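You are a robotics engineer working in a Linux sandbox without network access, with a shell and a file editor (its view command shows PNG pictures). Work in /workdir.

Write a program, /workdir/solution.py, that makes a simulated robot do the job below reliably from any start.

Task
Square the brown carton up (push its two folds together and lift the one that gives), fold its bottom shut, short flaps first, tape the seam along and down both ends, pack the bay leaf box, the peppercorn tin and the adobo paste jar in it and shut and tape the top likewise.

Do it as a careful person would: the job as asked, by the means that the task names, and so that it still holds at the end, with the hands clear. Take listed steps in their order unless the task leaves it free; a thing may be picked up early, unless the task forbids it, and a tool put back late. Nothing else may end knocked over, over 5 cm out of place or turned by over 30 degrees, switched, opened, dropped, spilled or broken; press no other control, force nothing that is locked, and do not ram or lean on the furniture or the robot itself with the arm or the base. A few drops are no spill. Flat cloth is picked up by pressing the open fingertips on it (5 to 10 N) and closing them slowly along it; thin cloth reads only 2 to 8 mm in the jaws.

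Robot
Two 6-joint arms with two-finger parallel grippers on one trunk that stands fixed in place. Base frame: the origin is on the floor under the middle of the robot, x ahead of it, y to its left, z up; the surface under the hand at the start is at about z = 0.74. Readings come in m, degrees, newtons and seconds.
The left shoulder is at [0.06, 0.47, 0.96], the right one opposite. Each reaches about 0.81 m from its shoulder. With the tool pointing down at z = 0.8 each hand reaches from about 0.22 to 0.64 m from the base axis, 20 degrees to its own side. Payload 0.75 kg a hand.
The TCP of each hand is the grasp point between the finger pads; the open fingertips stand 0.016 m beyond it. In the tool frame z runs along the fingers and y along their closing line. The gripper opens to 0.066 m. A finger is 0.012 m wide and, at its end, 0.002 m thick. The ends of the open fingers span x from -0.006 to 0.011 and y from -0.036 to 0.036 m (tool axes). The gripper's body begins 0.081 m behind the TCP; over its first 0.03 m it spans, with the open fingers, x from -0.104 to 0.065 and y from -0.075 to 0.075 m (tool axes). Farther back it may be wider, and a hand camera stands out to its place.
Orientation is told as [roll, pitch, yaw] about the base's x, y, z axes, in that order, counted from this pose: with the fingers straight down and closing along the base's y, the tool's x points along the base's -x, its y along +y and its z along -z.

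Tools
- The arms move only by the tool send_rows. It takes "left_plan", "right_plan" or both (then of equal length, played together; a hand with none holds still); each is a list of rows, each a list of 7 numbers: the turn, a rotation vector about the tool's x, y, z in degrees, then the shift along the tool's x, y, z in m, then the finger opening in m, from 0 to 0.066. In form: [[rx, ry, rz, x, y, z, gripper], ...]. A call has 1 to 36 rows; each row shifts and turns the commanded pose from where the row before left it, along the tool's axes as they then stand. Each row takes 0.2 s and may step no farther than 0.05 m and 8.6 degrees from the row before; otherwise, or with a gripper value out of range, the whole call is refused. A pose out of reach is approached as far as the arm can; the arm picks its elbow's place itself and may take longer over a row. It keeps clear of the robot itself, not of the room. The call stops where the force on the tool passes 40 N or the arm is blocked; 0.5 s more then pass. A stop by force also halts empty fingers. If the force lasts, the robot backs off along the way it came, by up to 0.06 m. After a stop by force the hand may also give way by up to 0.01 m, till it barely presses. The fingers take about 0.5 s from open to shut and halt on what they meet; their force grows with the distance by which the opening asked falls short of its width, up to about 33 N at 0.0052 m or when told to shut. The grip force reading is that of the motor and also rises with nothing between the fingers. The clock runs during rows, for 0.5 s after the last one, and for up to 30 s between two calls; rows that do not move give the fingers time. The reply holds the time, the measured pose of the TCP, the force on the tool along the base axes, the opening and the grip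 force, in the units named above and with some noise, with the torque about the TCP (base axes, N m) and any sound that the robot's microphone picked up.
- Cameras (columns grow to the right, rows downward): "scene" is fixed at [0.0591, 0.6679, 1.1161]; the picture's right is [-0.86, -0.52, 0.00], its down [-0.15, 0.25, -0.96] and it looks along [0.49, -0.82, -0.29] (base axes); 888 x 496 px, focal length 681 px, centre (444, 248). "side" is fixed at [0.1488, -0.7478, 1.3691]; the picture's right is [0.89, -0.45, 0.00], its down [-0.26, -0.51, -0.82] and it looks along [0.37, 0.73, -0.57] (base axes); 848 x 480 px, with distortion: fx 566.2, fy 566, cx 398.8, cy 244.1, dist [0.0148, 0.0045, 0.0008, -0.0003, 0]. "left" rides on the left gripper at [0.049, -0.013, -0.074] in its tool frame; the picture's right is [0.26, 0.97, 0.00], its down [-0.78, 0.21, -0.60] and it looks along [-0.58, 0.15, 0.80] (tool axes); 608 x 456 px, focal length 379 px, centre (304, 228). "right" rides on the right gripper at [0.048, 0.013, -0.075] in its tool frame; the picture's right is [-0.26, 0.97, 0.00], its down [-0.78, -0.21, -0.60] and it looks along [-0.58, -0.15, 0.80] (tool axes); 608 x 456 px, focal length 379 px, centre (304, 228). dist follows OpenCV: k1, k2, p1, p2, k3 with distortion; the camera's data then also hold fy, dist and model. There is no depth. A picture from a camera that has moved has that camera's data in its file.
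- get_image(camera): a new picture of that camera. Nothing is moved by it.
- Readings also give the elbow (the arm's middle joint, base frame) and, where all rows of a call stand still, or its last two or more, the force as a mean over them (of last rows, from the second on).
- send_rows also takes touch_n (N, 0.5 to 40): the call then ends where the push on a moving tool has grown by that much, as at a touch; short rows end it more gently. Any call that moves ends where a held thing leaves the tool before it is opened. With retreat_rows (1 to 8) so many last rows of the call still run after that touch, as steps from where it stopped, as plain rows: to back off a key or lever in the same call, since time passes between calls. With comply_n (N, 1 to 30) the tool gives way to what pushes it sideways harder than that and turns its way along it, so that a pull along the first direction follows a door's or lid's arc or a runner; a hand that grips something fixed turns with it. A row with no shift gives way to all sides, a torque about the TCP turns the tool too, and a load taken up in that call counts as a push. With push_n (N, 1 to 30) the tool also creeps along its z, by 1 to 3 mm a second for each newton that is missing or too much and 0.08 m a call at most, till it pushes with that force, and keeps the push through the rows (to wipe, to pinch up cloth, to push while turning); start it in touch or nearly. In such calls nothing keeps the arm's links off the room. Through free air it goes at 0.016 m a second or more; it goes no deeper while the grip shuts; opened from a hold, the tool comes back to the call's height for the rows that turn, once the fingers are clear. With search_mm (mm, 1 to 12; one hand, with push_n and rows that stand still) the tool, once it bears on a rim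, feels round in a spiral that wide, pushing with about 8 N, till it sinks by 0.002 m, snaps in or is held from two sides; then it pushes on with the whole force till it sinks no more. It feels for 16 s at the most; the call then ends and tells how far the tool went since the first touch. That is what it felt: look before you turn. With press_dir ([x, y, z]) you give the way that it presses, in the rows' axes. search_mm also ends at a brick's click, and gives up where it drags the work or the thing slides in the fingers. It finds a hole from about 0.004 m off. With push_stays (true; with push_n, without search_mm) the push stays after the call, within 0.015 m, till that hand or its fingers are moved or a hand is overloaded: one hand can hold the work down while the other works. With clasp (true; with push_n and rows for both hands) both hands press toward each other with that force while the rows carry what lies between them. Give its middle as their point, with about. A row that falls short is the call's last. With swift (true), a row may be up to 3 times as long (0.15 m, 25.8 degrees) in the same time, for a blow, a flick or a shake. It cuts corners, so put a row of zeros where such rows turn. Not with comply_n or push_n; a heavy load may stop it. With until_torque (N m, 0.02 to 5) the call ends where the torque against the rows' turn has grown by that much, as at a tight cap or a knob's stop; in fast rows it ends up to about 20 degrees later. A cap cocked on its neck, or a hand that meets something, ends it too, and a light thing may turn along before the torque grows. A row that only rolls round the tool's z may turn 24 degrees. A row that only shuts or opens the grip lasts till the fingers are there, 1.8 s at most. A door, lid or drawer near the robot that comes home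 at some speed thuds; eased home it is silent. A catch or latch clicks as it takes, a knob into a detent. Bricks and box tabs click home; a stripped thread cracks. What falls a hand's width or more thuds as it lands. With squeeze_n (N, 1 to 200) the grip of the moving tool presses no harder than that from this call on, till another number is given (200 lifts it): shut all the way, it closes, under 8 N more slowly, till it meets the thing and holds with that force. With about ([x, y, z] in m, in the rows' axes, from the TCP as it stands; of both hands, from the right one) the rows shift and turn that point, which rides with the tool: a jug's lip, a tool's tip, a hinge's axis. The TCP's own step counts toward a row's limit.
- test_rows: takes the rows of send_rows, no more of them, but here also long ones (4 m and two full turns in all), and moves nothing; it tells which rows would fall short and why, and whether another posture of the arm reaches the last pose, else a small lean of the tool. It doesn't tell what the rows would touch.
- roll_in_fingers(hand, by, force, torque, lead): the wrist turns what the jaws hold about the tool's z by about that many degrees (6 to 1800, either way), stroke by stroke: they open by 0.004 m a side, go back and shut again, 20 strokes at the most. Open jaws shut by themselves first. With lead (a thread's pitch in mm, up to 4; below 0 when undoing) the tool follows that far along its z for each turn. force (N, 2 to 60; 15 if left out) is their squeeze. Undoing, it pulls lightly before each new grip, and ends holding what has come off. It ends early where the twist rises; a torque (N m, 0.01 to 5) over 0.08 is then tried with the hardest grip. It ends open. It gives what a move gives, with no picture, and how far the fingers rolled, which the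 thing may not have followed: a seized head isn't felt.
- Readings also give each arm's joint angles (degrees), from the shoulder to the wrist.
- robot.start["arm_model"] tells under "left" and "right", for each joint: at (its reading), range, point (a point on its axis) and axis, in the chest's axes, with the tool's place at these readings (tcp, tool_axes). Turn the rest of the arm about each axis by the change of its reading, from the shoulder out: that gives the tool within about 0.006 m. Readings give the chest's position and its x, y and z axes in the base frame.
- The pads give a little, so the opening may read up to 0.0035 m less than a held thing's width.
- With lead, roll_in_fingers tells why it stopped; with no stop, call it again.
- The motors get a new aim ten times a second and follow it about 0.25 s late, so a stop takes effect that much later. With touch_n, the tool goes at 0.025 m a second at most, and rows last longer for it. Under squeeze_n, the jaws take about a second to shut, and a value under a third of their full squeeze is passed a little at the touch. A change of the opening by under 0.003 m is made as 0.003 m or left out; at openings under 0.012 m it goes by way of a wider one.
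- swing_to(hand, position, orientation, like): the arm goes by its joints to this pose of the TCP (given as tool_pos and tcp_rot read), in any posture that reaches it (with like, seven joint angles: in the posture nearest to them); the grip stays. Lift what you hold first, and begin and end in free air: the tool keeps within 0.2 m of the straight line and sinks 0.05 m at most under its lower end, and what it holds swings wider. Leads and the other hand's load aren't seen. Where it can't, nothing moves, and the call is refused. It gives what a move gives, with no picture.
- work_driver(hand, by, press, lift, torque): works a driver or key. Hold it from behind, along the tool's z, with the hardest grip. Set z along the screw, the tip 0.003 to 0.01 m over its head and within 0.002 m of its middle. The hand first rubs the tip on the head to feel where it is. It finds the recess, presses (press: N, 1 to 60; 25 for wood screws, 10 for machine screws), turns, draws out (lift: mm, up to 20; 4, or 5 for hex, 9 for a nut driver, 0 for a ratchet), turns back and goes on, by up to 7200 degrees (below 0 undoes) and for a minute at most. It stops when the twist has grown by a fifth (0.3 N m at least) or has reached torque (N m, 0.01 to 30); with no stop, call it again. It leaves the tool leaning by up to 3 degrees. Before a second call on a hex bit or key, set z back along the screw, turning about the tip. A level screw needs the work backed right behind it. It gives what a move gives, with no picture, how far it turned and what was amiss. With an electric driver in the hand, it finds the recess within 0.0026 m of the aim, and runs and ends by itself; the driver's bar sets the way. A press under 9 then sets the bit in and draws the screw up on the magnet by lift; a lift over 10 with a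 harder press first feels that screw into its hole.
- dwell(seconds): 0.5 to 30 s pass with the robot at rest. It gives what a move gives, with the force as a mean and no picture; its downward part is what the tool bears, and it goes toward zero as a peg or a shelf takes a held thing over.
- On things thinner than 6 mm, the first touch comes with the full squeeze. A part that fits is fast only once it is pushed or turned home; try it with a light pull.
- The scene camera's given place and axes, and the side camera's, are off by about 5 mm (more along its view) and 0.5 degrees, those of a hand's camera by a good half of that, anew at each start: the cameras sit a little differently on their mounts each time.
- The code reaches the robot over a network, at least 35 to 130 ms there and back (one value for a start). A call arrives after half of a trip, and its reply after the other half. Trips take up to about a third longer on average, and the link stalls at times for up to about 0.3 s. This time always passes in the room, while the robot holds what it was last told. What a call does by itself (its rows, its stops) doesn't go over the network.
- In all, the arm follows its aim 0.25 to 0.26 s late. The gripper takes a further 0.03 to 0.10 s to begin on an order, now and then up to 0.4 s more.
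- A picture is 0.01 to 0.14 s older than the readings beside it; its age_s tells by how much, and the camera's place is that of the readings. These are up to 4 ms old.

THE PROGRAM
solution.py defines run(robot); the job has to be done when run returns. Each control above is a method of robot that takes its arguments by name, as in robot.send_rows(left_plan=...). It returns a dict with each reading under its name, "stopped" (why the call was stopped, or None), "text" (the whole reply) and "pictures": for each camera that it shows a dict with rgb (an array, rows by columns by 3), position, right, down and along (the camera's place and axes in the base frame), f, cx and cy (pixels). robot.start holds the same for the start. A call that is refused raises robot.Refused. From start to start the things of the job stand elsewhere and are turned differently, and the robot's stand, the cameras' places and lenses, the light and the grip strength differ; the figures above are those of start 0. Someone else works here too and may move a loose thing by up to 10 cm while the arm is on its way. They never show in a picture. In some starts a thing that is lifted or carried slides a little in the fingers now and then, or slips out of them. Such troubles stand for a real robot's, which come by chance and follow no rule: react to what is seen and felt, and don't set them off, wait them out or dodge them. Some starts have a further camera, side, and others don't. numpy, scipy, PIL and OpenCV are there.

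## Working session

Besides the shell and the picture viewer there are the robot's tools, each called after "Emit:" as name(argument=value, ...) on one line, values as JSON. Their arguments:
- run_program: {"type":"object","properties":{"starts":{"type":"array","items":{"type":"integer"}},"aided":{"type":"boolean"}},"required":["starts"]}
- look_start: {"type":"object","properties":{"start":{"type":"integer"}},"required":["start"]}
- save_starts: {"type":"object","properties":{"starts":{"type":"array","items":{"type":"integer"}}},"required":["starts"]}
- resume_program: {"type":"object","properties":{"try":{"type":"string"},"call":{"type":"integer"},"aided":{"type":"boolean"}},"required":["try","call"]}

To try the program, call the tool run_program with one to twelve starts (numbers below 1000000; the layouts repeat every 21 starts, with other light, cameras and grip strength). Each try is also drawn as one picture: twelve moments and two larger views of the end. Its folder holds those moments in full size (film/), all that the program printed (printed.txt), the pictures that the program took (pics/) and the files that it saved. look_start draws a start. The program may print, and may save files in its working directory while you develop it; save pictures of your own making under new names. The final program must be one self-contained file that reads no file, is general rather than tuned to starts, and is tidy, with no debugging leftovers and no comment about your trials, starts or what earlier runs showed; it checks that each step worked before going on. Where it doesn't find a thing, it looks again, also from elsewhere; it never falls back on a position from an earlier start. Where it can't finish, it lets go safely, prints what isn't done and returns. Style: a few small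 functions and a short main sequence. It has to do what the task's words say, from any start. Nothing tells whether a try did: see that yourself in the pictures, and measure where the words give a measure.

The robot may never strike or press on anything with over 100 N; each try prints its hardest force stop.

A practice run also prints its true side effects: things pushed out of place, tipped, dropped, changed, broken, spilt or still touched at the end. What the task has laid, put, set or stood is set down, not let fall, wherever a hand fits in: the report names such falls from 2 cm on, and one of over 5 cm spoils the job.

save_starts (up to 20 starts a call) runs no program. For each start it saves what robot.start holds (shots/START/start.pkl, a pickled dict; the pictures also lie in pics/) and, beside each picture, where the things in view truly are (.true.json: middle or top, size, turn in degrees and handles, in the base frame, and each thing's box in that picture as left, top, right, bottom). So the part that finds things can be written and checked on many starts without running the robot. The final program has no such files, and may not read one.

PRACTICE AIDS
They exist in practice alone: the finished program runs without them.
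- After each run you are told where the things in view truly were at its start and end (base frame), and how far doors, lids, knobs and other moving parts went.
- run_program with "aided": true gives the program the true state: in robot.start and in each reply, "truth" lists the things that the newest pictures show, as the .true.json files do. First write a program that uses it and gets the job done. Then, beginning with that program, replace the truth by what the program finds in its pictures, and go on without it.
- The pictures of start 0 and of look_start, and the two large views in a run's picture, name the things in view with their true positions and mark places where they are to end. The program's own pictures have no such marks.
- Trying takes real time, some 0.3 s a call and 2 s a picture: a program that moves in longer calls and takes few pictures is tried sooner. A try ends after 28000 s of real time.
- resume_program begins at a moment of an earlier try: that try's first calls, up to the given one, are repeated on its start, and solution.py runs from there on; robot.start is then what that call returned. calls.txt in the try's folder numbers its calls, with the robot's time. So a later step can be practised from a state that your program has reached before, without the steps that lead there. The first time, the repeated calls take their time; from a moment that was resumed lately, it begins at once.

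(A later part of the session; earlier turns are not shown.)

```bash
cd /workdir; cat src/h_plan.py src/i_pack.py
```

```text
# ---------------------------------------------------------------- choosing where to work

HAND_POINTS = np.vstack([block(*[np.linspace(low, high, 2 + int((high - low) / 0.035)) for low, high in part]) for part in (
    ((-0.017, 0.027), (-0.075, 0.075), (-0.1, -0.076)), ((0.027, 0.068), (-0.035, 0.035), (-0.095, -0.073)),
    ((-0.04, 0.035), (-0.035, 0.035), (-0.23, -0.1)), ((-0.12, -0.063), (-0.045, 0.045), (-0.142, -0.1)))])
FLAT_RIM = flat_outline()[0][::3] * V(1, 1, 0)


def rim_points(kind):
    """Points round the foot of a thing."""
    *half, radius, _ = kind.hull
    steps = block(np.linspace(-1, 1, 9), (-1, 1), [0]), block((-1, 1), np.linspace(-1, 1, 9), [0])
    return np.array([step * V(*half, 0) + radius * unit(step) for step in np.vstack(steps)])


def over(value, limit, scale):
    return (max(0.0, value - limit) / scale) ** 2


class Room:
    """Where the things stand, and between which distances from the robot there is known to be bare table."""

    def __init__(self, front, back):
        self.front, self.back, self.things = front, back, {}

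    def note(self, kind, site):
        self.things[kind.name] = (kind, site)
        return site

    def site(self, kind):
        return self.things[kind.name][1]

    def gap(self, points, without=()):
        """The least distance from points to a thing; below zero within one."""
        least = 1.0
        for kind, site in self.things.values():
            if not any(kind is other for other in without):
                *half, radius, top = kind.hull
                local = (points - site.place) @ site.axes
                beyond = np.abs(local[:, :2]) - half
                side = np.linalg.norm(np.maximum(beyond, 0), axis=1) + np.minimum(beyond.max(1), 0) - radius
                up = local[:, 2] - top
                least = min(least, np.where(np.minimum(side, up) > 0, np.hypot(side, up), np.maximum(side, up)).min())
        return least

    def crowding(self, points, without=()):
        """A cost that grows as a thing's foot comes near other things or the back of the table."""
        return over(-self.gap(points, without), -0.022, 0.008) + over(points[:, 0].max(), self.back - 0.005, 0.008)

    def strain(self, side, pose, without=(), margin=0.018):
        """A cost that grows as a hand nears the end of its reach, a straight wrist, the robot's own frame or a thing."""
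        p, R, grip = pose[:3]
        wrist = p - R[:, 2] * HAND
        span, q = np.linalg.norm(wrist - SHOULDER[side]), posture(side, p, R)
        hand = p + np.vstack([HAND_POINTS, *finger_points(grip)]) @ R.T
        joints = 30 if q is None else over(0.3, q[4], 0.05) + over(q[1], JOINT_MAX[1] - 0.06, 0.02)
        return (joints + over(span, 0.568, 0.008) + over(0.2, span, 0.02)
                + over(np.interp(wrist[2], (0.91, 0.97), (0.17, 0.14)), wrist[0], 0.015) * (side == 'left')
                + over(-self.gap(hand, without), -margin, 0.008))

    def strains(self, pairs, without=()):
        return [self.strain(side, pose, without) for pair in pairs for side, pose in zip(SHOULDER, pair)]


def best_site(costs, liked, seeds, leeway=V(0.05, 0.05, 10)):
    """The site with the least sum of costs, and otherwise nearest to one that is liked."""
    site = lambda x: Site(liked.place + V(x[0], x[1], 0), liked.yaw + x[2])
    score = lambda x: -sum(costs(site(x))) - np.sum((x / leeway) ** 2)
    x = max((climb(score, V(*seed), V(0.03, 0.03, 8)) for seed in seeds), key=score)
    say('    site', site(x).place[:2].round(3), '%.0f' % site(x).yaw, 'cost %.1f' % -score(x), {i: round(float(c), 1) for i, c in enumerate(costs(site(x))) if c > 0.5})
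    return site(x)


SEEDS = [(0, 0, 0), (-0.06, -0.03, 0), (0.03, -0.02, -15), (0, -0.05, 20)]
HOME = Site(V(0.41, -0.18, TABLE), -98)


def squaring_site(room, start):
    """Where both hands get at the flat carton's folds, and can clasp it once it is open."""
    def costs(flat):
        pairs = [(at_left_fold(flat, 0.008), at_right_fold(flat, 0, gap=0.012)),
                 (at_left_fold(flat, 0.028, 0.004, 38), at_right_fold(flat, 138)),
                 tumbling(flat.moved(u=-0.008), UPEND, False, 0.02)]
        return [*room.strains(pairs, [GUN]), over(room.front + 0.08, flat.place[0], 0.01),
                *[room.crowding(start.toward(flat, t).points(FLAT_RIM), [GUN]) for t in (0.6, 1)]]
    return best_site(costs, Site(V(0.4, -0.11, TABLE), -95), SEEDS, V(0.05, 0.05, 20))


def closing_poses(rim):
    return [(left_on_short(rim, 80), right_on_short(rim, -rim.u, -18)), (left_on_near(rim, -30), wedging(rim, -0.12, OPEN)),
            (left_on_near(rim, 72), rolling(rim, 0.2, 0.07)), (bracing(rim, 0.02), right_on_far(rim, -10)),
            (holding(rim), rolling(rim, -0.02, 0.07))]


def closing_site(room, lie, without):
    """Where the upper flaps can be shut and taped."""
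    def costs(box):
        return [*room.strains(closing_poses(box.moved(z=MIDDLE[lie] + RIM)), without),
                room.crowding(box.points(rim_points(BOX)), without)]
    return best_site(costs, HOME, SEEDS)


def landing_site(room, how, liked, free):
    """Where near a liked site a tumble can end, with some free space between the carton and other things."""
    def costs(box):
        foot = box.points(rim_points(BOX))
        return [*room.strains([tumbling(box, how, True, gap) for gap in (0, 0.035)], [GUN]), room.crowding(foot, [GUN]),
                over(-room.gap(foot, [GUN]), -free, 0.015)]
    return best_site(costs, liked, SEEDS[:1], V(0.04, 0.05, 8))


def lying_site(room):
    def costs(box):
        pairs = [tumbling(box, LAY_BACK, True, 0.02), tumbling(box, STAND_UP, False, 0.02)]
        return [*room.strains(pairs, [GUN]), room.crowding(box.points(block((-END, 0, END), (-0.055, 0.127), [0])), [GUN])]
    return best_site(costs, HOME, SEEDS)


def turning_site(room, height):
    """Where the carton can be turned end for end."""
    def costs(box):
        pairs = [steering(Site(box.at(0, 0, height), yaw), wall, 0.015) for yaw, wall in ((-130, 180), (-130, 270), (-220, 270), (-220, 360))]
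        return [*room.strains(pairs, [GUN]), room.crowding(box.points(drum(0, 0, math.hypot(END, SIDE_WALL), [0])), [GUN])]
    return best_site(costs, HOME, SEEDS[:2])


def parking_site(room, home, flat, boxes):
    """Where near its home the gun is out of the way of the flat carton and the right hand."""
    poses = [at_right_fold(flat, 0, gap=0.012)] + [tumbling(box, how, done, 0.03)[1] for box, how, done in boxes]

    def costs(gun):
        alone = Room(room.front, room.back)
        alone.note(GUN, gun)
        return [*[alone.strain('right', pose, margin=0.022) for pose in poses], over(home.place[1] - gun.place[1], 0.19, 0.005),
                over(-alone.gap(flat.points(FLAT_RIM)), -0.03, 0.008), alone.strain('right', raised(pivoting(gun, 44), 0.07), [GUN])]
    return best_site(costs, home, [(0, 0, 0), (0, -0.18, 0)], V(0.02, 0.1, 5))


# ---------------------------------------------------------------- packing

# The fingers tilt along the thing's azimuth and grip it off its middle by along; lean and veer help them to reach.
Grasp = namedtuple('Grasp', 'side azimuth tilt along lean veer', defaults=(0, 0))
PACKING_TILT = 27
LIFT = {'left': 0.08, 'right': 0.2}              # the right hand has to pass over the carton
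SLOTS = {BAY.name: (-1, 1), TIN.name: (1, 1), JAR.name: (1, -1)}      # corners of the carton


def grasping(kind, item, grasp, grip=OPEN):
    way = heading(grasp.azimuth)
    axes = turn(way, grasp.lean) @ pointing(grasp.azimuth + grasp.veer, grasp.tilt)
    return item.at(0, 0, kind.hull[3] - 0.009) + way * grasp.along, axes, grip, NONE


def grasp_cost(room, kind, item, grasp):
    pose = grasping(kind, item, grasp)
    stages = pose, raised(pose, LIFT[grasp.side])
    if any(inverse(grasp.side, *stage[:2]) is None for stage in stages):
        return 1000.0
    return float(max(room.strain(grasp.side, stage, (kind, TRAY), 0.013) for stage in stages))


def packing_grasp(room, kind, item):
    """The cost of the best grasp with which the right hand can put a thing into the carton, and that grasp."""
    radial = bearing(item.place - SHOULDER['right'])
    azimuths = (item.yaw, item.yaw + 180) if kind.period else radial + np.arange(-60, 61, 15)
    grasps = [Grasp('right', azimuth, PACKING_TILT + more, 0.02 * (kind is BAY)) for azimuth in azimuths for more in (0, 7, 14)]
    unease = lambda grasp: 1 - cosd(grasp.azimuth - radial) + over(grasp.tilt, PACKING_TILT, 7)
    return min((grasp_cost(room, kind, item, grasp) + unease(grasp), grasp) for grasp in grasps)


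def fetching_grasp(room, kind, item):
    """Likewise for any grasp of either hand that will do to bring the thing nearer."""
    grasps = []
    for side, tilt, lean in itertools.product(SHOULDER, (5, 20, 30, 40, 48), (0, -7, 7, -14, 14, -20, 20)):
        if kind.period:
            ways = itertools.product((item.yaw, item.yaw + 180), (0, -0.025, 0.025), (0, -12, 12))
        else:
            ways = [(bearing(item.place - SHOULDER[side]) + turned, 0, 0) for turned in range(-90, 91, 15)]
        grasps += [Grasp(side, azimuth, tilt, along, lean, veer) for azimuth, along, veer in ways]
    unease = lambda grasp: np.sum((V(*grasp[2:]) / V(45, 0.03, 10, 10)) ** 2)
    return min((grasp_cost(room, kind, item, grasp) + unease(grasp) + 0.3 * (1 - cosd(grasp.azimuth - bearing(item.place - SHOULDER[grasp.side]))), grasp) for grasp in grasps)


def halfway(room, kind, grasp):
    """The cost of the best free spot where the right hand can take a thing over, that spot, and the grasp that sets it down."""
    tray, best = room.site(TRAY), (np.inf, None, None)
    for x, y, yaw in itertools.product(np.arange(room.front + 0.04, room.back - 0.03, 0.015),
                                       np.arange(-0.01, 0.19, 0.015), (35, 55, 75, 95)):
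        item = Site(V(x, y, TABLE), yaw)
        foot = item.points(rim_points(kind))
        on_tray = np.all(np.abs((foot - tray.place) @ tray.axes)[:, :2] < V(0.069, 0.114))
        cost = over(-room.gap(foot, (kind, TRAY) if on_tray else (kind,)), -0.018, 0.005) + ((y - 0.07) / 0.1) ** 2
        if cost < min(best[0], 8):
            cost += min(grasp_cost(room, kind, item, Grasp('right', yaw, PACKING_TILT + more, 0.02 * (kind is BAY))) + more / 7
                        for more in (0, 7))
            for azimuth in (yaw, yaw - 180) if kind.period else (yaw - 40, yaw - 130):
                way = Grasp(grasp.side, azimuth, grasp.tilt, grasp.along)
                best = min(best, (cost + grasp_cost(room, kind, item, way), item, way), key=lambda choice: choice[0])
    return best


def route(room, kind):
    """The cost of packing a thing, its first grasp, and the spot and grasp to set it down with if it needs a second."""
    direct = *packing_grasp(room, kind, room.site(kind)), None
    if direct[0] < 3:
        return direct
    cost, grasp = fetching_grasp(room, kind, room.site(kind))
    further, *relay = halfway(room, kind, grasp)
    return direct if direct[0] < 3 + cost + further else (3 + cost + further, grasp, relay)


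def check_held(arm, kind):
    if not 0.042 < arm.opening < 0.058:
        raise Trouble(f'the {kind.name} is not in the fingers')


def pick(rig, arm, kind, item, grasp):
    send(rig, arm, raised(grasping(kind, item, grasp), LIFT[arm.side]))
    item = hover_over(rig, arm, kind, item, raised(grasping(kind, item, grasp), 0.06))
    pose = grasping(kind, item, grasp)
    rig.one(arm, arm.line(raised(pose, 0.03)))
    rig.settle(arm)
    rig.one(arm, arm.line(pose, step=0.008))
    rig.settle(arm)
    rig.one(arm, [(*pose[:2], 0, NONE)] * 6, squeeze_n=9 if kind is BAY else 16)
    show('gripped', kind)
    check_held(arm, kind)
    rig.one(arm, arm.line(raised(arm.pose, 0.03), raised(arm.pose, LIFT[arm.side]), step=0.018))
    show('lifted', kind)
    check_held(arm, kind)
    rig.look(arm)


def put_down(rig, arm, kind, item, grasp):
    pose = grasping(kind, item, grasp, 0)
    send(rig, arm, raised(pose, LIFT[arm.side]))
    rig.one(arm, arm.line(raised(pose, 0.02), step=0.02))
    rig.settle(arm)
    rig.one(arm, arm.line(raised(pose, -0.002), step=0.005))
    show('put', kind)
    check_held(arm, kind)
    rig.one(arm, arm.line(*[(None, None, OPEN)] * 4, raised((*pose[:2], OPEN), LIFT[arm.side]), step=0.015))
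    show('let go', kind)


def put_in(rig, kind, box):
    """Lowers a thing between the open flaps, moves it over to its corner and lets go of it on the floor."""
    arm, (end, side) = rig.right, SLOTS[kind.name]
    axes = box.axes @ pointing(90 * side, PACKING_TILT)
    at = lambda u, v, z, lean=0: (box.at(end * u, side * v, kind.hull[3] - 0.005 + z), turn(box.v, -end * lean) @ axes)
    way_in = [at(0, 0.018, 0.155), at(0, 0.041, 0.135), at(0, 0.042, 0.06), at(0.04, 0.042, 0.025, 9)]
    rig.travel(None, (*at(0, 0.018, 0.2), 0))
    rig.settle(arm)
    rig.move(right=arm.line(*way_in, step=0.012))
    rig.settle(arm)
    show('in', kind)
    rig.move(right=arm.line(at(0.04, 0.042, 0.003, 9), step=0.005))
    show('floor', kind)
    check_held(arm, kind)
    rig.move(right=arm.line(*[(None, None, 0.062)] * 4, at(0.04, 0.042, 0.04, 9), *way_in[2::-1], at(0, 0.018, 0.21), step=0.012))
    show('packed', kind)
```

```bash
cd /workdir; cat src/k_job.py dev/h2.py dev/x1.py
```

```text
# ---------------------------------------------------------------- the job

class Job:
    """The steps of the job. Each sees what came of it, and can be begun again after trouble."""

    def __init__(self, rig):
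        self.rig = rig
        self.guesses = []               # what the carton may be like, the likeliest first
        self.in_hand = None             # the arm that holds something, and how to put that back
        self.waiting = [BAY, TIN, JAR]

    def survey(self):
        rig = self.rig
        flat, views = calibrate(rig)
        foot = flat.points(FLAT_RIM)[:, 0]
        room = self.room = Room(min(0.29, foot.min()), foot.max() + 0.02)
        if room.back < 0.57:
            behind = V(room.back, HOME.place[1], TABLE)
            room.back = max(room.back, bare_depth(view_from(rig, rig.right, behind + V(-0.17, 0, 0.42), behind), behind))
        say('    front %.3f back %.3f (%.3f)' % (room.front, room.back, foot.max() + 0.02))
        for arm, kind, side in ((rig.right, GUN, V(0.45, -0.57, TABLE)), (rig.left, TRAY, V(0.48, 0.15, TABLE))):
            room.note(kind, look_for(rig, arm, kind, find(views, kind, side, 0.3) or Site(side, 0)))
        for kind in self.waiting:
            room.note(kind, look_for(rig, rig.left, kind, find(views, kind, room.site(TRAY).place, 0.15) or room.site(TRAY)))
        park(rig, rig.left)
        self.gun_home, self.carton = room.site(GUN), Carton(flat, 'lying', STANDING, True, 88)

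    def make_room(self):
        """Chooses where to work, and moves the gun aside if it is in the way there."""
        room = self.room
        self.squaring = squaring_site(room, self.carton.site)
        self.closing = {'inverted': closing_site(room, 'inverted', [GUN]),
                        'upright': closing_site(room, 'upright', [GUN, *self.waiting])}
        self.landing = {'inverted': landing_site(room, UPEND, self.closing['inverted'], 0), 'lying': lying_site(room),
                        'upright': landing_site(room, STAND_UP, self.closing['upright'], 0.07)}
        clasps = [(self.squaring, UPEND, False), (self.landing['inverted'], UPEND, True),
                  (self.landing['lying'], STAND_UP, False), (self.landing['upright'], STAND_UP, True)]
        self.parking = parking_site(room, self.gun_home, self.squaring, clasps)
        if not parking_site(room, room.site(GUN), self.squaring, clasps[:2]).near(room.site(GUN), 0.012, 5):
            self.fetch_gun()
            self.lay_gun(self.parking)

    def fetch_gun(self):
        gun = self.room.note(GUN, look_for(self.rig, self.rig.right, GUN, self.room.site(GUN)))
        self.in_hand = self.rig.right, lambda: self.lay_gun(gun)
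        take_gun(self.rig, gun)

    def lay_gun(self, site):
        lay_gun_down(self.rig, self.room.note(GUN, site))
        self.in_hand = None

    def see(self, arms=None):
        """Finds the carton again, and which of the guesses about it is right."""
        for _ in range(3):
            self.views = carton_views(self.rig, arms or self.rig.arms, self.guesses[0])
            fits = [fit_carton(self.views, guess) for guess in self.guesses]
            _, share, self.carton = max(fits, key=lambda fit: fit[0])
            told(BOX, self.carton.site, '')
            if share > 0.4 and self.carton.site.near(self.guesses[0].site, 0.05, 360):
                self.guesses = [self.carton]
                return self.carton
            self.guesses = [guess.but(site=Site(self.carton.site.place, guess.site.yaw)) for guess in self.guesses]
        raise Trouble('the carton is not seen as it should be')

    def expect(self, **changes):
        """Notes what a move should make of the carton, beside what it was before."""
        self.guesses = [self.carton.but(**changes), self.carton]

    def bring(self, goal, distance=0.015, degrees=6):
        for _ in range(4):
            before = self.carton
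            if before.site.near(goal, distance, degrees):
                return
            self.expect(site=goal)
            steer(self.rig, before.rim.moved(z=-0.025), self.guesses[0].rim.moved(z=-0.025))
            self.see()
        raise Trouble('the carton could not be moved to its place')

    def place_flat(self):
        for tries in range(4):
            flat = look_for(self.rig, self.rig.right, FLAT, self.carton.site.moved(u=0.075)).moved(u=-0.075)
            self.carton = self.carton.but(site=flat, skew=90)
            if flat.near(self.squaring, 0.008 + 0.004 * tries, 3 + tries):
                return
            self.expect(site=self.squaring)
            slide(self.rig, flat, self.squaring, 0.075, 0.009, 12)
            self.carton = self.guesses[0]
        raise Trouble('the flat carton could not be moved to its place')

    def square_up(self):
        last = 138
        for _ in range(4):
            if self.carton.skew > 80:
                self.place_flat()
            self.guesses = [self.carton.but(skew=skew) for skew in (0, 40, 80)]
            square(self.rig, self.carton.site, min(84, 90 - self.carton.skew), last)
            if self.see().skew < 5:
                return
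            last += 5 * (self.carton.skew < 20)
        raise Trouble('the carton does not stay square')

    def turn_over(self, how):
        before = self.carton
        if before.lie == how.before:
            self.expect(site=self.landing[how.after], lie=how.after, flaps=STANDING, open_below=how is UPEND,
                        skew=before.skew * (how is UPEND))
            tumble(self.rig, before.site, self.landing[how.after], how)
            self.see()
        if self.carton.lie != how.after:
            raise Trouble('the carton did not turn over')

    def shut(self):
        """Folds the upper flaps, and leaves the left hand holding the long ones down."""
        rig = self.rig
        self.bring(self.closing[self.carton.lie])
        for before, after, fold in ((STANDING, SHORT_IN, fold_short_flaps), (SHORT_IN, NEAR_IN, fold_near_flap)):
            if self.carton.flaps == before:
                self.expect(flaps=after)
                fold(rig, self.carton.rim)
                if self.see().flaps != after:
                    raise Trouble('a flap did not stay folded')
        before = self.carton
        if before.flaps == SHUT:
            return take_hold(rig, before.rim)
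        self.guesses = [before.but(flaps=flaps) for flaps in (SHUT, AJAR, NEAR_IN)]
        fold_long_flaps(rig, before.rim, 30 * (before.flaps == AJAR))
        if self.see([rig.right]).flaps != SHUT:
            raise Trouble('the long flaps are not shut')

    def tape_end(self, last=False):
        """Shuts the carton, and tapes the right half of its seam and the end wall below that."""
        rig = self.rig
        self.shut()
        rim = self.carton.rim
        self.guesses = [self.carton, self.carton.but(flaps=AJAR)]
        self.fetch_gun()
        tape_half(rig, rim)
        let_go(rig, rim)
        self.lay_gun(self.gun_home if last else self.parking)
        if self.see().flaps != SHUT:
            raise Trouble('the tape does not hold the flaps')
        say('    tape gaps', tape_gaps(self.views, self.carton.rim))

    def turn_round(self):
        lie = self.carton.lie
        middle = turning_site(self.room, MIDDLE[lie] + RIM - 0.025).place
        for site in (Site(middle, -130), Site(middle, -220), self.closing[lie].moved(yaw=-180)):
            if self.carton.site.yaw > site.yaw - 8:
                self.bring(site, 0.02, 8)
        self.carton = self.carton.but(site=self.carton.site.moved(yaw=180))
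        self.guesses = [self.carton]

    def next_to_pack(self):
        """The first thing that can be packed with ease, or else the easiest, and its route."""
        routes = []
        for kind in self.waiting:
            routes.append((*route(self.room, kind), kind))
            say('    route', kind.name, '%.1f' % routes[-1][0], routes[-1][1], routes[-1][2] and (routes[-1][2][0].place[:2], routes[-1][2][1]))
            if routes[-1][0] < 9:
                break
        cost, grasp, relay, kind = min(routes, key=lambda choice: choice[0])
        if cost > 200:
            raise Trouble(f'the {kind.name} is out of reach')
        return kind, grasp, relay

    def pack_one(self):
        rig, room = self.rig, self.room
        room.note(BOX, self.carton.site)
        for _ in range(4):
            kind, grasp, relay = self.next_to_pack()
            arm = getattr(rig, grasp.side)
            park(rig, rig.left if arm is rig.right else rig.right)
            before = room.site(kind)
            item = room.note(kind, look_for(rig, arm, kind, before))
            if not item.near(before, 0.02, 360) or kind.period and abs(sind(item.yaw - before.yaw)) > 0.17:
                continue
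            self.in_hand = arm, lambda: put_down(rig, arm, kind, item, grasp)
            pick(rig, arm, kind, item, grasp)
            if relay:
                put_down(rig, arm, kind, room.note(kind, relay[0]), relay[1])
                self.in_hand = None
                continue
            put_in(rig, kind, self.carton.site)
            self.in_hand = None
            self.waiting.remove(kind)
            del room.things[kind.name]
            view = view_from(rig, arm, self.carton.site.at(0, 0, 0.38), self.carton.site.place, 40)
            (rough := find([view], kind, self.carton.site.place, 0.13)) and refit([view], kind, rough)
            return self.see()
        raise Trouble(f'the {kind.name} could not be brought to the carton')

    def withdraw(self):
        """Lifts both hands clear, and puts back what one of them holds."""
        rig = self.rig
        rig.move(*[arm.line(*way_out(arm), step=0.015) for arm in rig.arms])
        for arm in rig.arms:
            rig.anchor(arm)
        if self.in_hand:
            (arm, put_back), self.in_hand = self.in_hand, None
            if arm.grip == 0 and arm.opening > 0.012:
                put_back()
            arm.load, arm.lever = (0, NONE), NONE

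    def insist(self, step, *details):
        """Tries a step till it works; after trouble, withdraws and looks at the carton first."""
        for tries in range(4):
            try:
                if tries:
                    self.withdraw()
                    if self.guesses:
                        self.see()
                return step(*details)
            except Trouble as error:
                trouble = error
                say('TROUBLE', error, '@', [f.name for f in traceback.extract_tb(error.__traceback__)][1:])
        raise trouble
import os, pickle, time, traceback, io
np.set_printoptions(precision=3, suppress=True, linewidth=170)
DRY = False
FITS = []
LOG = open('log.txt', 'w')
def say(*a, **k): print(*a, **k, file=LOG, flush=True)
class Spy:
    def __init__(s, robot, first=0):
        s.robot = robot; s.start = robot.start; s.Refused = robot.Refused; s.n = first; s.log = []; s.truth = {}; s.rig = None; s.rep = robot.start; s.note('start', {}, robot.start)
    def note(s, name, kw, rep):
        for t in rep.get('truth', []):
            n = t['name'].replace('brown carton ', ''); old = s.truth.get(n)
            if old and 'centre' in t and n in ('bay leaf box', 'peppercorn tin', 'adobo paste jar', 'pink tray', 'leaflet', 'red tape gun', 'brown carton'):
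                far = all(np.linalg.norm(V(*r[h + '_tool_pos']) - c) > (0.13 if 'tin' in n or 'jar' in n or 'bay' in n else 0.22) for r in (rep, s.rep) if 'left_tool_pos' in r for h in ('left', 'right') for c in (V(*t['centre']), V(*old['centre'])))
                if (far or n in ('pink tray', 'leaflet')) and np.linalg.norm(V(*t['centre']) - old['centre']) > 0.006: say('    MOVED', n, old['centre'], t['centre'], old['yaw'], t['yaw'], t['tilt'], 'calls', old['call'], s.n)
            s.truth[n] = dict(t, call=s.n)
        if 'left_tool_pos' in rep: s.rep = rep
        arms = {a.side: pickle.loads(pickle.dumps(a.__dict__)) for a in (s.rig.left, s.rig.right)} if s.rig else None
        s.log.append(dict(call=s.n, name=name, kw={k: v for k, v in kw.items() if 'plan' not in k}, arms=arms,
                          rep={k: ({c: {a: b for a, b in p.items() if a != 'rgb'} for c, p in v.items()} if k == 'pictures' else v) for k, v in rep.items()}))
        if name not in ('start', 'get_image'):
            for line in rep['text'].split('\n'):
                if line.strip() and not line.startswith(('t:', 'left_', 'right_', 'chest', 'left joints', 'right joints', 'truth', 'stops so far')): say('    call', s.n, line[:230])
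    def __getattr__(s, name):
        def call(**kw):
            rep = getattr(s.robot, name)(**kw); s.n += 1; s.note(name, kw, rep); return rep
        return call
NAMES = {'tray': 'pink tray', 'tape gun': 'red tape gun', 'flat carton': 'brown carton'}
def told(kind, site, text):
    T = SPY.truth; out = ['      saw', kind.name, site.place[:2], '%.1f' % site.yaw]
    if kind is BOX and 'left wall' in T and 'right wall' in T:
        a, b = V(*T['left wall']['centre']), V(*T['right wall']['centre']); t = dict(centre=(a + b) / 2, yaw=bearing(b - a), call=min(T['left wall']['call'], T['right wall']['call']))
        text += ' w %.1f' % T['left wall']['now'] + ' | ' + ' | '.join(FITS); FITS.clear()
    else: t = T.get(NAMES.get(kind.name, kind.name))
    if t:
        c = V(*t['centre']) + (heading(t['yaw']) * 0.075 if kind is FLAT else 0)
        out += ['err', ((site.place - c)[:2] * 1000).round().astype(int), '%.1f' % ((site.yaw - t['yaw'] + 90) % 180 - 90) if kind.period else '', 'old' if t['call'] < SPY.n - 4 else '']
    say(*out, text)
def show(tag='', thing=None):
    T = SPY.truth; g = lambda n: T.get(n, {}).get('now'); c = T.get('brown carton', {}); r = SPY.rig
    f = lambda v: '/'.join('-' if x is None else f'{x:.0f}' for x in v)
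    out = [f"[{SPY.n}] {tag} t={SPY.rep['t']:.0f}"] + [f"{a.side[0]}:e{f((a.at[0] - a.goal[0]) * 1000)} F{f(a.force)} o{a.opening * 1000:.0f}" + (f' J{f(np.degrees(a.reading - a.target))}' if np.abs(a.reading - a.target).max() > 0.1 else '') for a in (r.left, r.right)]
    if T: out += ['w', g('left wall'), 'b', f([g(n + ' bottom flap') for n in ('left', 'right', 'front', 'back')]), 't', f([g(n + ' top flap') for n in ('left', 'right', 'front', 'back')]), f(V(*c.get('centre', (0, 0, 0))) * 1000), f([c.get('yaw'), c.get('tilt')])]
    t = T.get('red tape gun' if thing == 1 else thing.name) if thing else None
    if t:
        arm = min(r.arms, key=lambda a: np.linalg.norm(a.at[0] - t['centre'])); p, R = arm.at
        out += ['|', f(V(*t['centre']) * 1000), f([t['yaw'], t['tilt']]), 'in hand', f(R.T @ (V(*t['centre']) - p) * 1000), 'old' if t['call'] != SPY.n else '']
    say(*out)
def pack_state(x):
    if isinstance(x, Site): return ('@site', x.place, x.yaw)
    if isinstance(x, Room): return ('@room', x.front, x.back, {n: pack_state(s) for n, (k, s) in x.things.items()})
    if isinstance(x, Carton): return ('@carton', pack_state(x.site), *x[1:])
    if isinstance(x, Kind): return ('@kind', x.name)
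    if isinstance(x, list): return [pack_state(v) for v in x]
    if isinstance(x, dict): return {k: pack_state(v) for k, v in x.items() if k not in ('rig', 'views')}
    return x
def unpack_state(x):
    if isinstance(x, tuple) and x and isinstance(x[0], str) and x[0] == '@site': return Site(*x[1:])
    if isinstance(x, tuple) and x and isinstance(x[0], str) and x[0] == '@room':
        r = Room(*x[1:3]); [r.note(k, unpack_state(x[3][k.name])) for k in (BAY, TIN, JAR, TRAY, GUN, BOX) if k.name in x[3]]; return r
    if isinstance(x, tuple) and x and isinstance(x[0], str) and x[0] == '@carton': return Carton(unpack_state(x[1]), *x[2:])
    if isinstance(x, tuple) and x and isinstance(x[0], str) and x[0] == '@kind': return next(k for k in (BAY, TIN, JAR) if k.name == x[1])
    if isinstance(x, list): return [unpack_state(v) for v in x]
    if isinstance(x, dict): return {k: unpack_state(v) for k, v in x.items()}
    return x
def checkpoint(name, job):
    r = SPY.rig
    r.wait(0.5) if SPY.log[-1]['name'] == 'get_image' else None
    pickle.dump(dict(call=SPY.n, arms={a.side: a.__dict__ for a in r.arms}, truth=SPY.truth, state=pack_state(job.__dict__)), open(f'ck_{name}.pkl', 'wb'))
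    say('CHECKPOINT', name, SPY.n)
def steps_of(job):
    face = lambda p: [(p + 'tape1', job.tape_end), (p + 'spin', job.turn_round), (p + 'tape2', lambda: job.tape_end(p == 't_'))]
    return [('survey', job.survey), ('plan', job.make_room), ('square', job.square_up), ('upend', lambda: job.turn_over(UPEND)), *face('b_'),
            ('back', lambda: job.turn_over(LAY_BACK)), ('stand', lambda: job.turn_over(STAND_UP)), *[(f'pack{i}', job.pack_one) for i in (1, 2, 3)], *face('t_')]
def run(robot):
    global SPY
    here = os.getcwd().split('start')[-1]
    ck = pickle.load(open(f'/workdir/runs/{RESUME[0]}_start{here}/ck_{RESUME[1]}.pkl', 'rb')) if RESUME else None
    SPY = Spy(robot, ck['call'] if ck else 0); rig = SPY.rig = Rig(SPY); job = SPY.job = Job(rig)
    if ck:
        SPY.truth = {**ck['truth'], **SPY.truth}; job.__dict__.update(unpack_state(ck['state']))
        for a in rig.arms: a.__dict__.update(ck['arms'][a.side])
    todo = steps_of(job)
    names = [n for n, _ in todo]
    try:
        for name, step in todo[names.index(RESUME[1]) + 1 if RESUME else 0:]:
            job.insist(step); checkpoint(name, job)
            if name == STOP: break
    except Exception: say('FAILED', *[l for l in traceback.format_exc().split('\n') if 'File' in l or 'Error' in l or 'Trouble' in l][-6:], sep='\n')
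    finally: pickle.dump(SPY.log, open('log.pkl', 'wb'))
START = int(os.getcwd().split('start')[-1]) if 'start' in os.getcwd() else 0
VAR = START // 21 % 3            # left finger at the fold
CL = START // 63 % 4             # left finger in the clasp
def at_left_fold(flat, gap=0, height=-0.001, tilt=25, push=NONE):
    if VAR == 2:
        tilt = 40
        return with_tip(flat.at(-0.114 - gap, 0, height), frame(flat.u * sind(tilt) - Z * cosd(tilt), -flat.v), 0, push, V(0.0025, 0.002, 0.016))
    if VAR == 1: tilt = max(tilt, 32)
    axes = frame(flat.u * sind(tilt) - Z * cosd(tilt), -flat.u)
    return with_tip(flat.at(-0.12 - gap, 0, height), axes, 0, push, V(0.007, 0, 0.016))
def squeezing(flat, angle, lift=0, force=18):
    force = np.interp(angle, (10, 20, 45, 90), (force, 12, 6, 4))
    push = force * unit(flat.axes @ V(LONG + WIDE * cosd(angle), 0, WIDE * sind(angle)))
    return (at_left_fold(flat, tilt=np.interp(angle, (30, 75), (25, 38)), push=flat.u * (push @ flat.u) - Z * np.interp(angle, (15, 30), (5, 1))),
            at_right_fold(flat, angle, -push, lift=np.interp(angle, (15, 60), (lift, -0.003))))
def clasping(site, height, angle, offset, roll, gap=0, force=0):
    axes = site.axes @ turn(X, angle)
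    middle = site.at(0, 0, height) + axes @ offset
    tilt, x = ((12, -site.v), (21, -Z), (12, -Z), (4, -site.v))[CL]
    left = frame(site.u * cosd(tilt) - Z * sind(tilt), x)
    right = axes @ turn(X, roll) @ frame(-X * cosd(10) - Z * sind(10), -Z)
    return (with_tip(middle - site.u * (END + gap), left, 0, site.u * force, V(0.002, 0, 0.0165)),
            with_tip(middle + site.u * (END + gap), right, 0.054, -site.u * force, V(0.004, 0, 0.0165)))
def tip_of(arm, tip): return arm.at[0] + arm.at[1] @ tip
RTIP = V(0.0025, -OPEN / 2, 0.016)
def friction(job):
    rig, flat = job.rig, job.carton.site; right = rig.right
    hold = lambda f: with_tip(flat.at(-0.085, 0, 0.007), pointing(-90, 33), 0, -Z * f)
    rig.travel(raised(hold(0), 0.08), None); rig.go(hold(0), None, 0.01); rig.go(hold(9), None)
    spot = flat.at(0.13, 0, 0.0115); az = bearing(spot - SHOULDER['right']); t = heading(az + 90)
    for name, tilt, roll, grip in [('0', 0, 0, 0), ('0open', 0, 0, OPEN)] + [(f'-x{a}', a, 0, 0) for a in (12, 22)] + [(f'y{a}', a, 90, 0) for a in (6, 12, -21, -32)] + [(f'+x{a}', -a, 0, 0) for a in (12, 25)]:
        R = pointing(az, tilt) @ rz(math.radians(roll)); pts = block((-0.002, 0.007), (-0.002, 0.002), [0.016]); tip = pts[(pts @ R.T)[:, 2].argmin()]
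        at = lambda s, z, f=0: with_tip(spot + t * s + Z * z, R, grip, -Z * f, tip)
        try:
            rig.travel(None, at(-0.02, 0.03)); rig.move(right=right.line(at(-0.02, 0.004), at(-0.02, 0), at(-0.02, 0, 7), step=0.01)); f0 = right.force @ t
            rig.go(None, at(0.025, 0, 7), 0.005)
            say('  MU', name, 'Ft %.1f (%.1f) lag %.1f z %.1f Fz %.0f' % (-right.force @ t, -f0, right.miss() @ t * 1000, -right.miss()[2] * 1000, right.force[2]), SPY.truth['brown carton']['centre'])
            rig.go(None, (*right.at, grip, NONE)); rig.go(None, raised(right.pose, 0.03))
        except Trouble as e: say('  MU', name, e); rig.go(None, raised(right.pose, 0.03))
    rig.go(raised(hold(0), 0.1), raised(right.pose, 0.1))
def seat(rig, flat, first):
    left, right = rig.arms
    rig.travel(at_left_fold(flat, 0.01, 0.09), at_right_fold(flat, first, gap=0.015, lift=0.09))
    rig.go(at_left_fold(flat, 0.008, 0.012), at_right_fold(flat, first, gap=0.015, lift=0.01), 0.02)
    rig.settle(left, right)
    rig.go(at_left_fold(flat, 0.008, push=-5 * Z), at_right_fold(flat, first, -4 * Z, gap=0.015, lift=-0.009), 0.004)
    table = tip_of(right, RTIP)[2] - 0.00085
    say('  TOUCH right %.1f left %.1f' % ((table - TABLE) * 1000, -left.miss()[2] * 1000 - 1))
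    return table
def probe(rig, flat, table, h, back=True):
    left, right = rig.arms; lift = table - TABLE + h - 0.0082
    rig.go(None, at_right_fold(flat, 0, gap=0.012, lift=lift), 0.005)
    rig.settle(right, within=0.0007)
    flat = flat.moved(u=-0.008)
    rig.go(None, at_right_fold(flat, 0, lift=lift), 0.005)
    z = tip_of(right, RTIP)[2] - table
    rig.go(*squeezing(flat, 0, lift, 14)); z1 = tip_of(right, RTIP)[2] - table; zl = -left.miss()[2] - 0.001; out = []
    for force in (14, 21):
        rig.move(*zip(*[squeezing(flat, a, lift, force) for a in ((3, 6, 8, 10) if force == 14 else (10, 10))]))
        d = np.linalg.norm(tip_of(right, RTIP) - tip_of(left, V(0, 0, 0.016)))
        out += ['F%d w %.1f d %.1f' % (force, SPY.truth['left wall']['now'], d * 1000)]
        if SPY.truth['left wall']['now'] > 5: break
    say('  PROBE V%d h %.1f z %.1f %.1f zl %.1f' % (VAR, h * 1000, z * 1000, z1 * 1000, zl * 1000), *out)
    opened = SPY.truth['left wall']['now'] > 5
    if back or not opened:
        rig.move(*zip(*[squeezing(flat, a, lift, f) for a, f in ((10, 9), (7, 6), (4, 3), (2, 0))]))
        rig.go(None, at_right_fold(flat, 0, gap=0.02, lift=lift), 0.006)
    return opened, lift
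def square(rig, flat, first, last):
    left, right = rig.arms
    table = seat(rig, flat, first)
    if START % 2: 
        for h in (0.005, 0.0115, 0.0065, 0.01, 0.0083): probe(rig, flat, table, h)
    for h in (0.0087, 0.0075, 0.01, 0.0087):
        opened, lift = probe(rig, flat, table, h, False)
        if opened: break
    else: raise RuntimeError('never opened')
    flat = flat.moved(u=-0.008)
    for angles in (range(12, 31, 2), range(33, 85, 3)):
        rig.move(*zip(*[squeezing(flat, angle, lift) for angle in angles]))
        show('arc')
    pressing = lambda angle: at_right_fold(flat, angle, lift=-0.004, push=(
        -Z * np.interp(angle, (85, 95, 105, 120), (10, 7, 4, 2.5)) - flat.u * np.interp(angle, (85, 105), (2, 0))))
    rig.go(None, pressing(84))
    show('press')
    rig.move(left=left.line(at_left_fold(flat, 0.02, 0.008, 38), at_left_fold(flat, 0.07, 0.07, 38), at_left_fold(flat, 0.15, 0.16, 38)))
    rig.move(right=[pressing(angle) for angle in np.linspace(87, last, 18)])
    rig.wait(6)
    show('over')
    rig.move(right=[at_right_fold(flat, angle, lift=0.002) for angle in np.linspace(last - 3, 90, 16)])
    rig.move(right=right.line(at_right_fold(flat, 90, gap=0.004, lift=0.01), at_right_fold(flat, 90, gap=0.02, lift=0.07), step=0.012))
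    show('free')
def tumble(rig, start, end, how):
    rig.travel(*[raised(pose, 0.1) for pose in tumbling(start, how, False, 0.06)], (EASY_WRIST, V(0, 0, 1.5, 1.5, 1.5, 0)))
    rig.go(*tumbling(start, how, False, 0.02))
    rig.settle(*rig.arms)
    rig.go(*tumbling(start, how, False), 0.007)
    rig.go(*tumbling(start, how, False, 0, 10))
    show(f'clasp C{CL}')
    path = [(start, height, 0) for height in np.linspace(MIDDLE[how.before], 0.17, 10)[1:]]
    path += [(start.toward(end, t), 0.17, how.angle * t) for t in np.linspace(0, 1, 19)[1:]]
    for a, b in ((0, 3), (3, 9), (9, 15), (15, 21), (21, 27)):
        rig.move(*zip(*[clasping(*stage, how.offset, how.roll, 0, 10) for stage in path[a:b]]))
        T = SPY.truth; show('turned %d %s' % (b, [(1000 * (tip_of(arm, V(0.003, 0, 0.016)) - T[arm.side + ' wall']['centre']) @ start.axes @ turn(X, path[b - 1][2])).round().astype(int).tolist() for arm in rig.arms]))
    rig.go(*tumbling(end, how, True, 0, 10), 0.007)
    show('down')
    rig.go(*tumbling(end, how, True))
    rig.go(*tumbling(end, how, True, 0.02), 0.007)
    rig.go(*[raised(pose, 0.1) for pose in tumbling(end, how, True, 0.06)])
    show('free')
def place_flat(self):
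    for tries in range(4):
        flat = look_for(self.rig, self.rig.right, FLAT, self.carton.site.moved(u=0.075)).moved(u=-0.075)
        self.carton = self.carton.but(site=flat, skew=90)
        if flat.near(self.squaring, 0.014 + 0.004 * tries, 6 + tries): return
        self.expect(site=self.squaring); slide(self.rig, flat, self.squaring, 0.075, 0.0125, 9); self.carton = self.guesses[0]
    raise Trouble('the flat carton could not be moved to its place')
Job.place_flat = place_flat
Job.insist = lambda self, step: step()
def steps_of(job):
    return [('survey', job.survey), ('plan', job.make_room), ('place', job.place_flat), ('mu', lambda: START % 2 or friction(job)), ('square', job.square_up), ('upend', lambda: job.turn_over(UPEND))]
```

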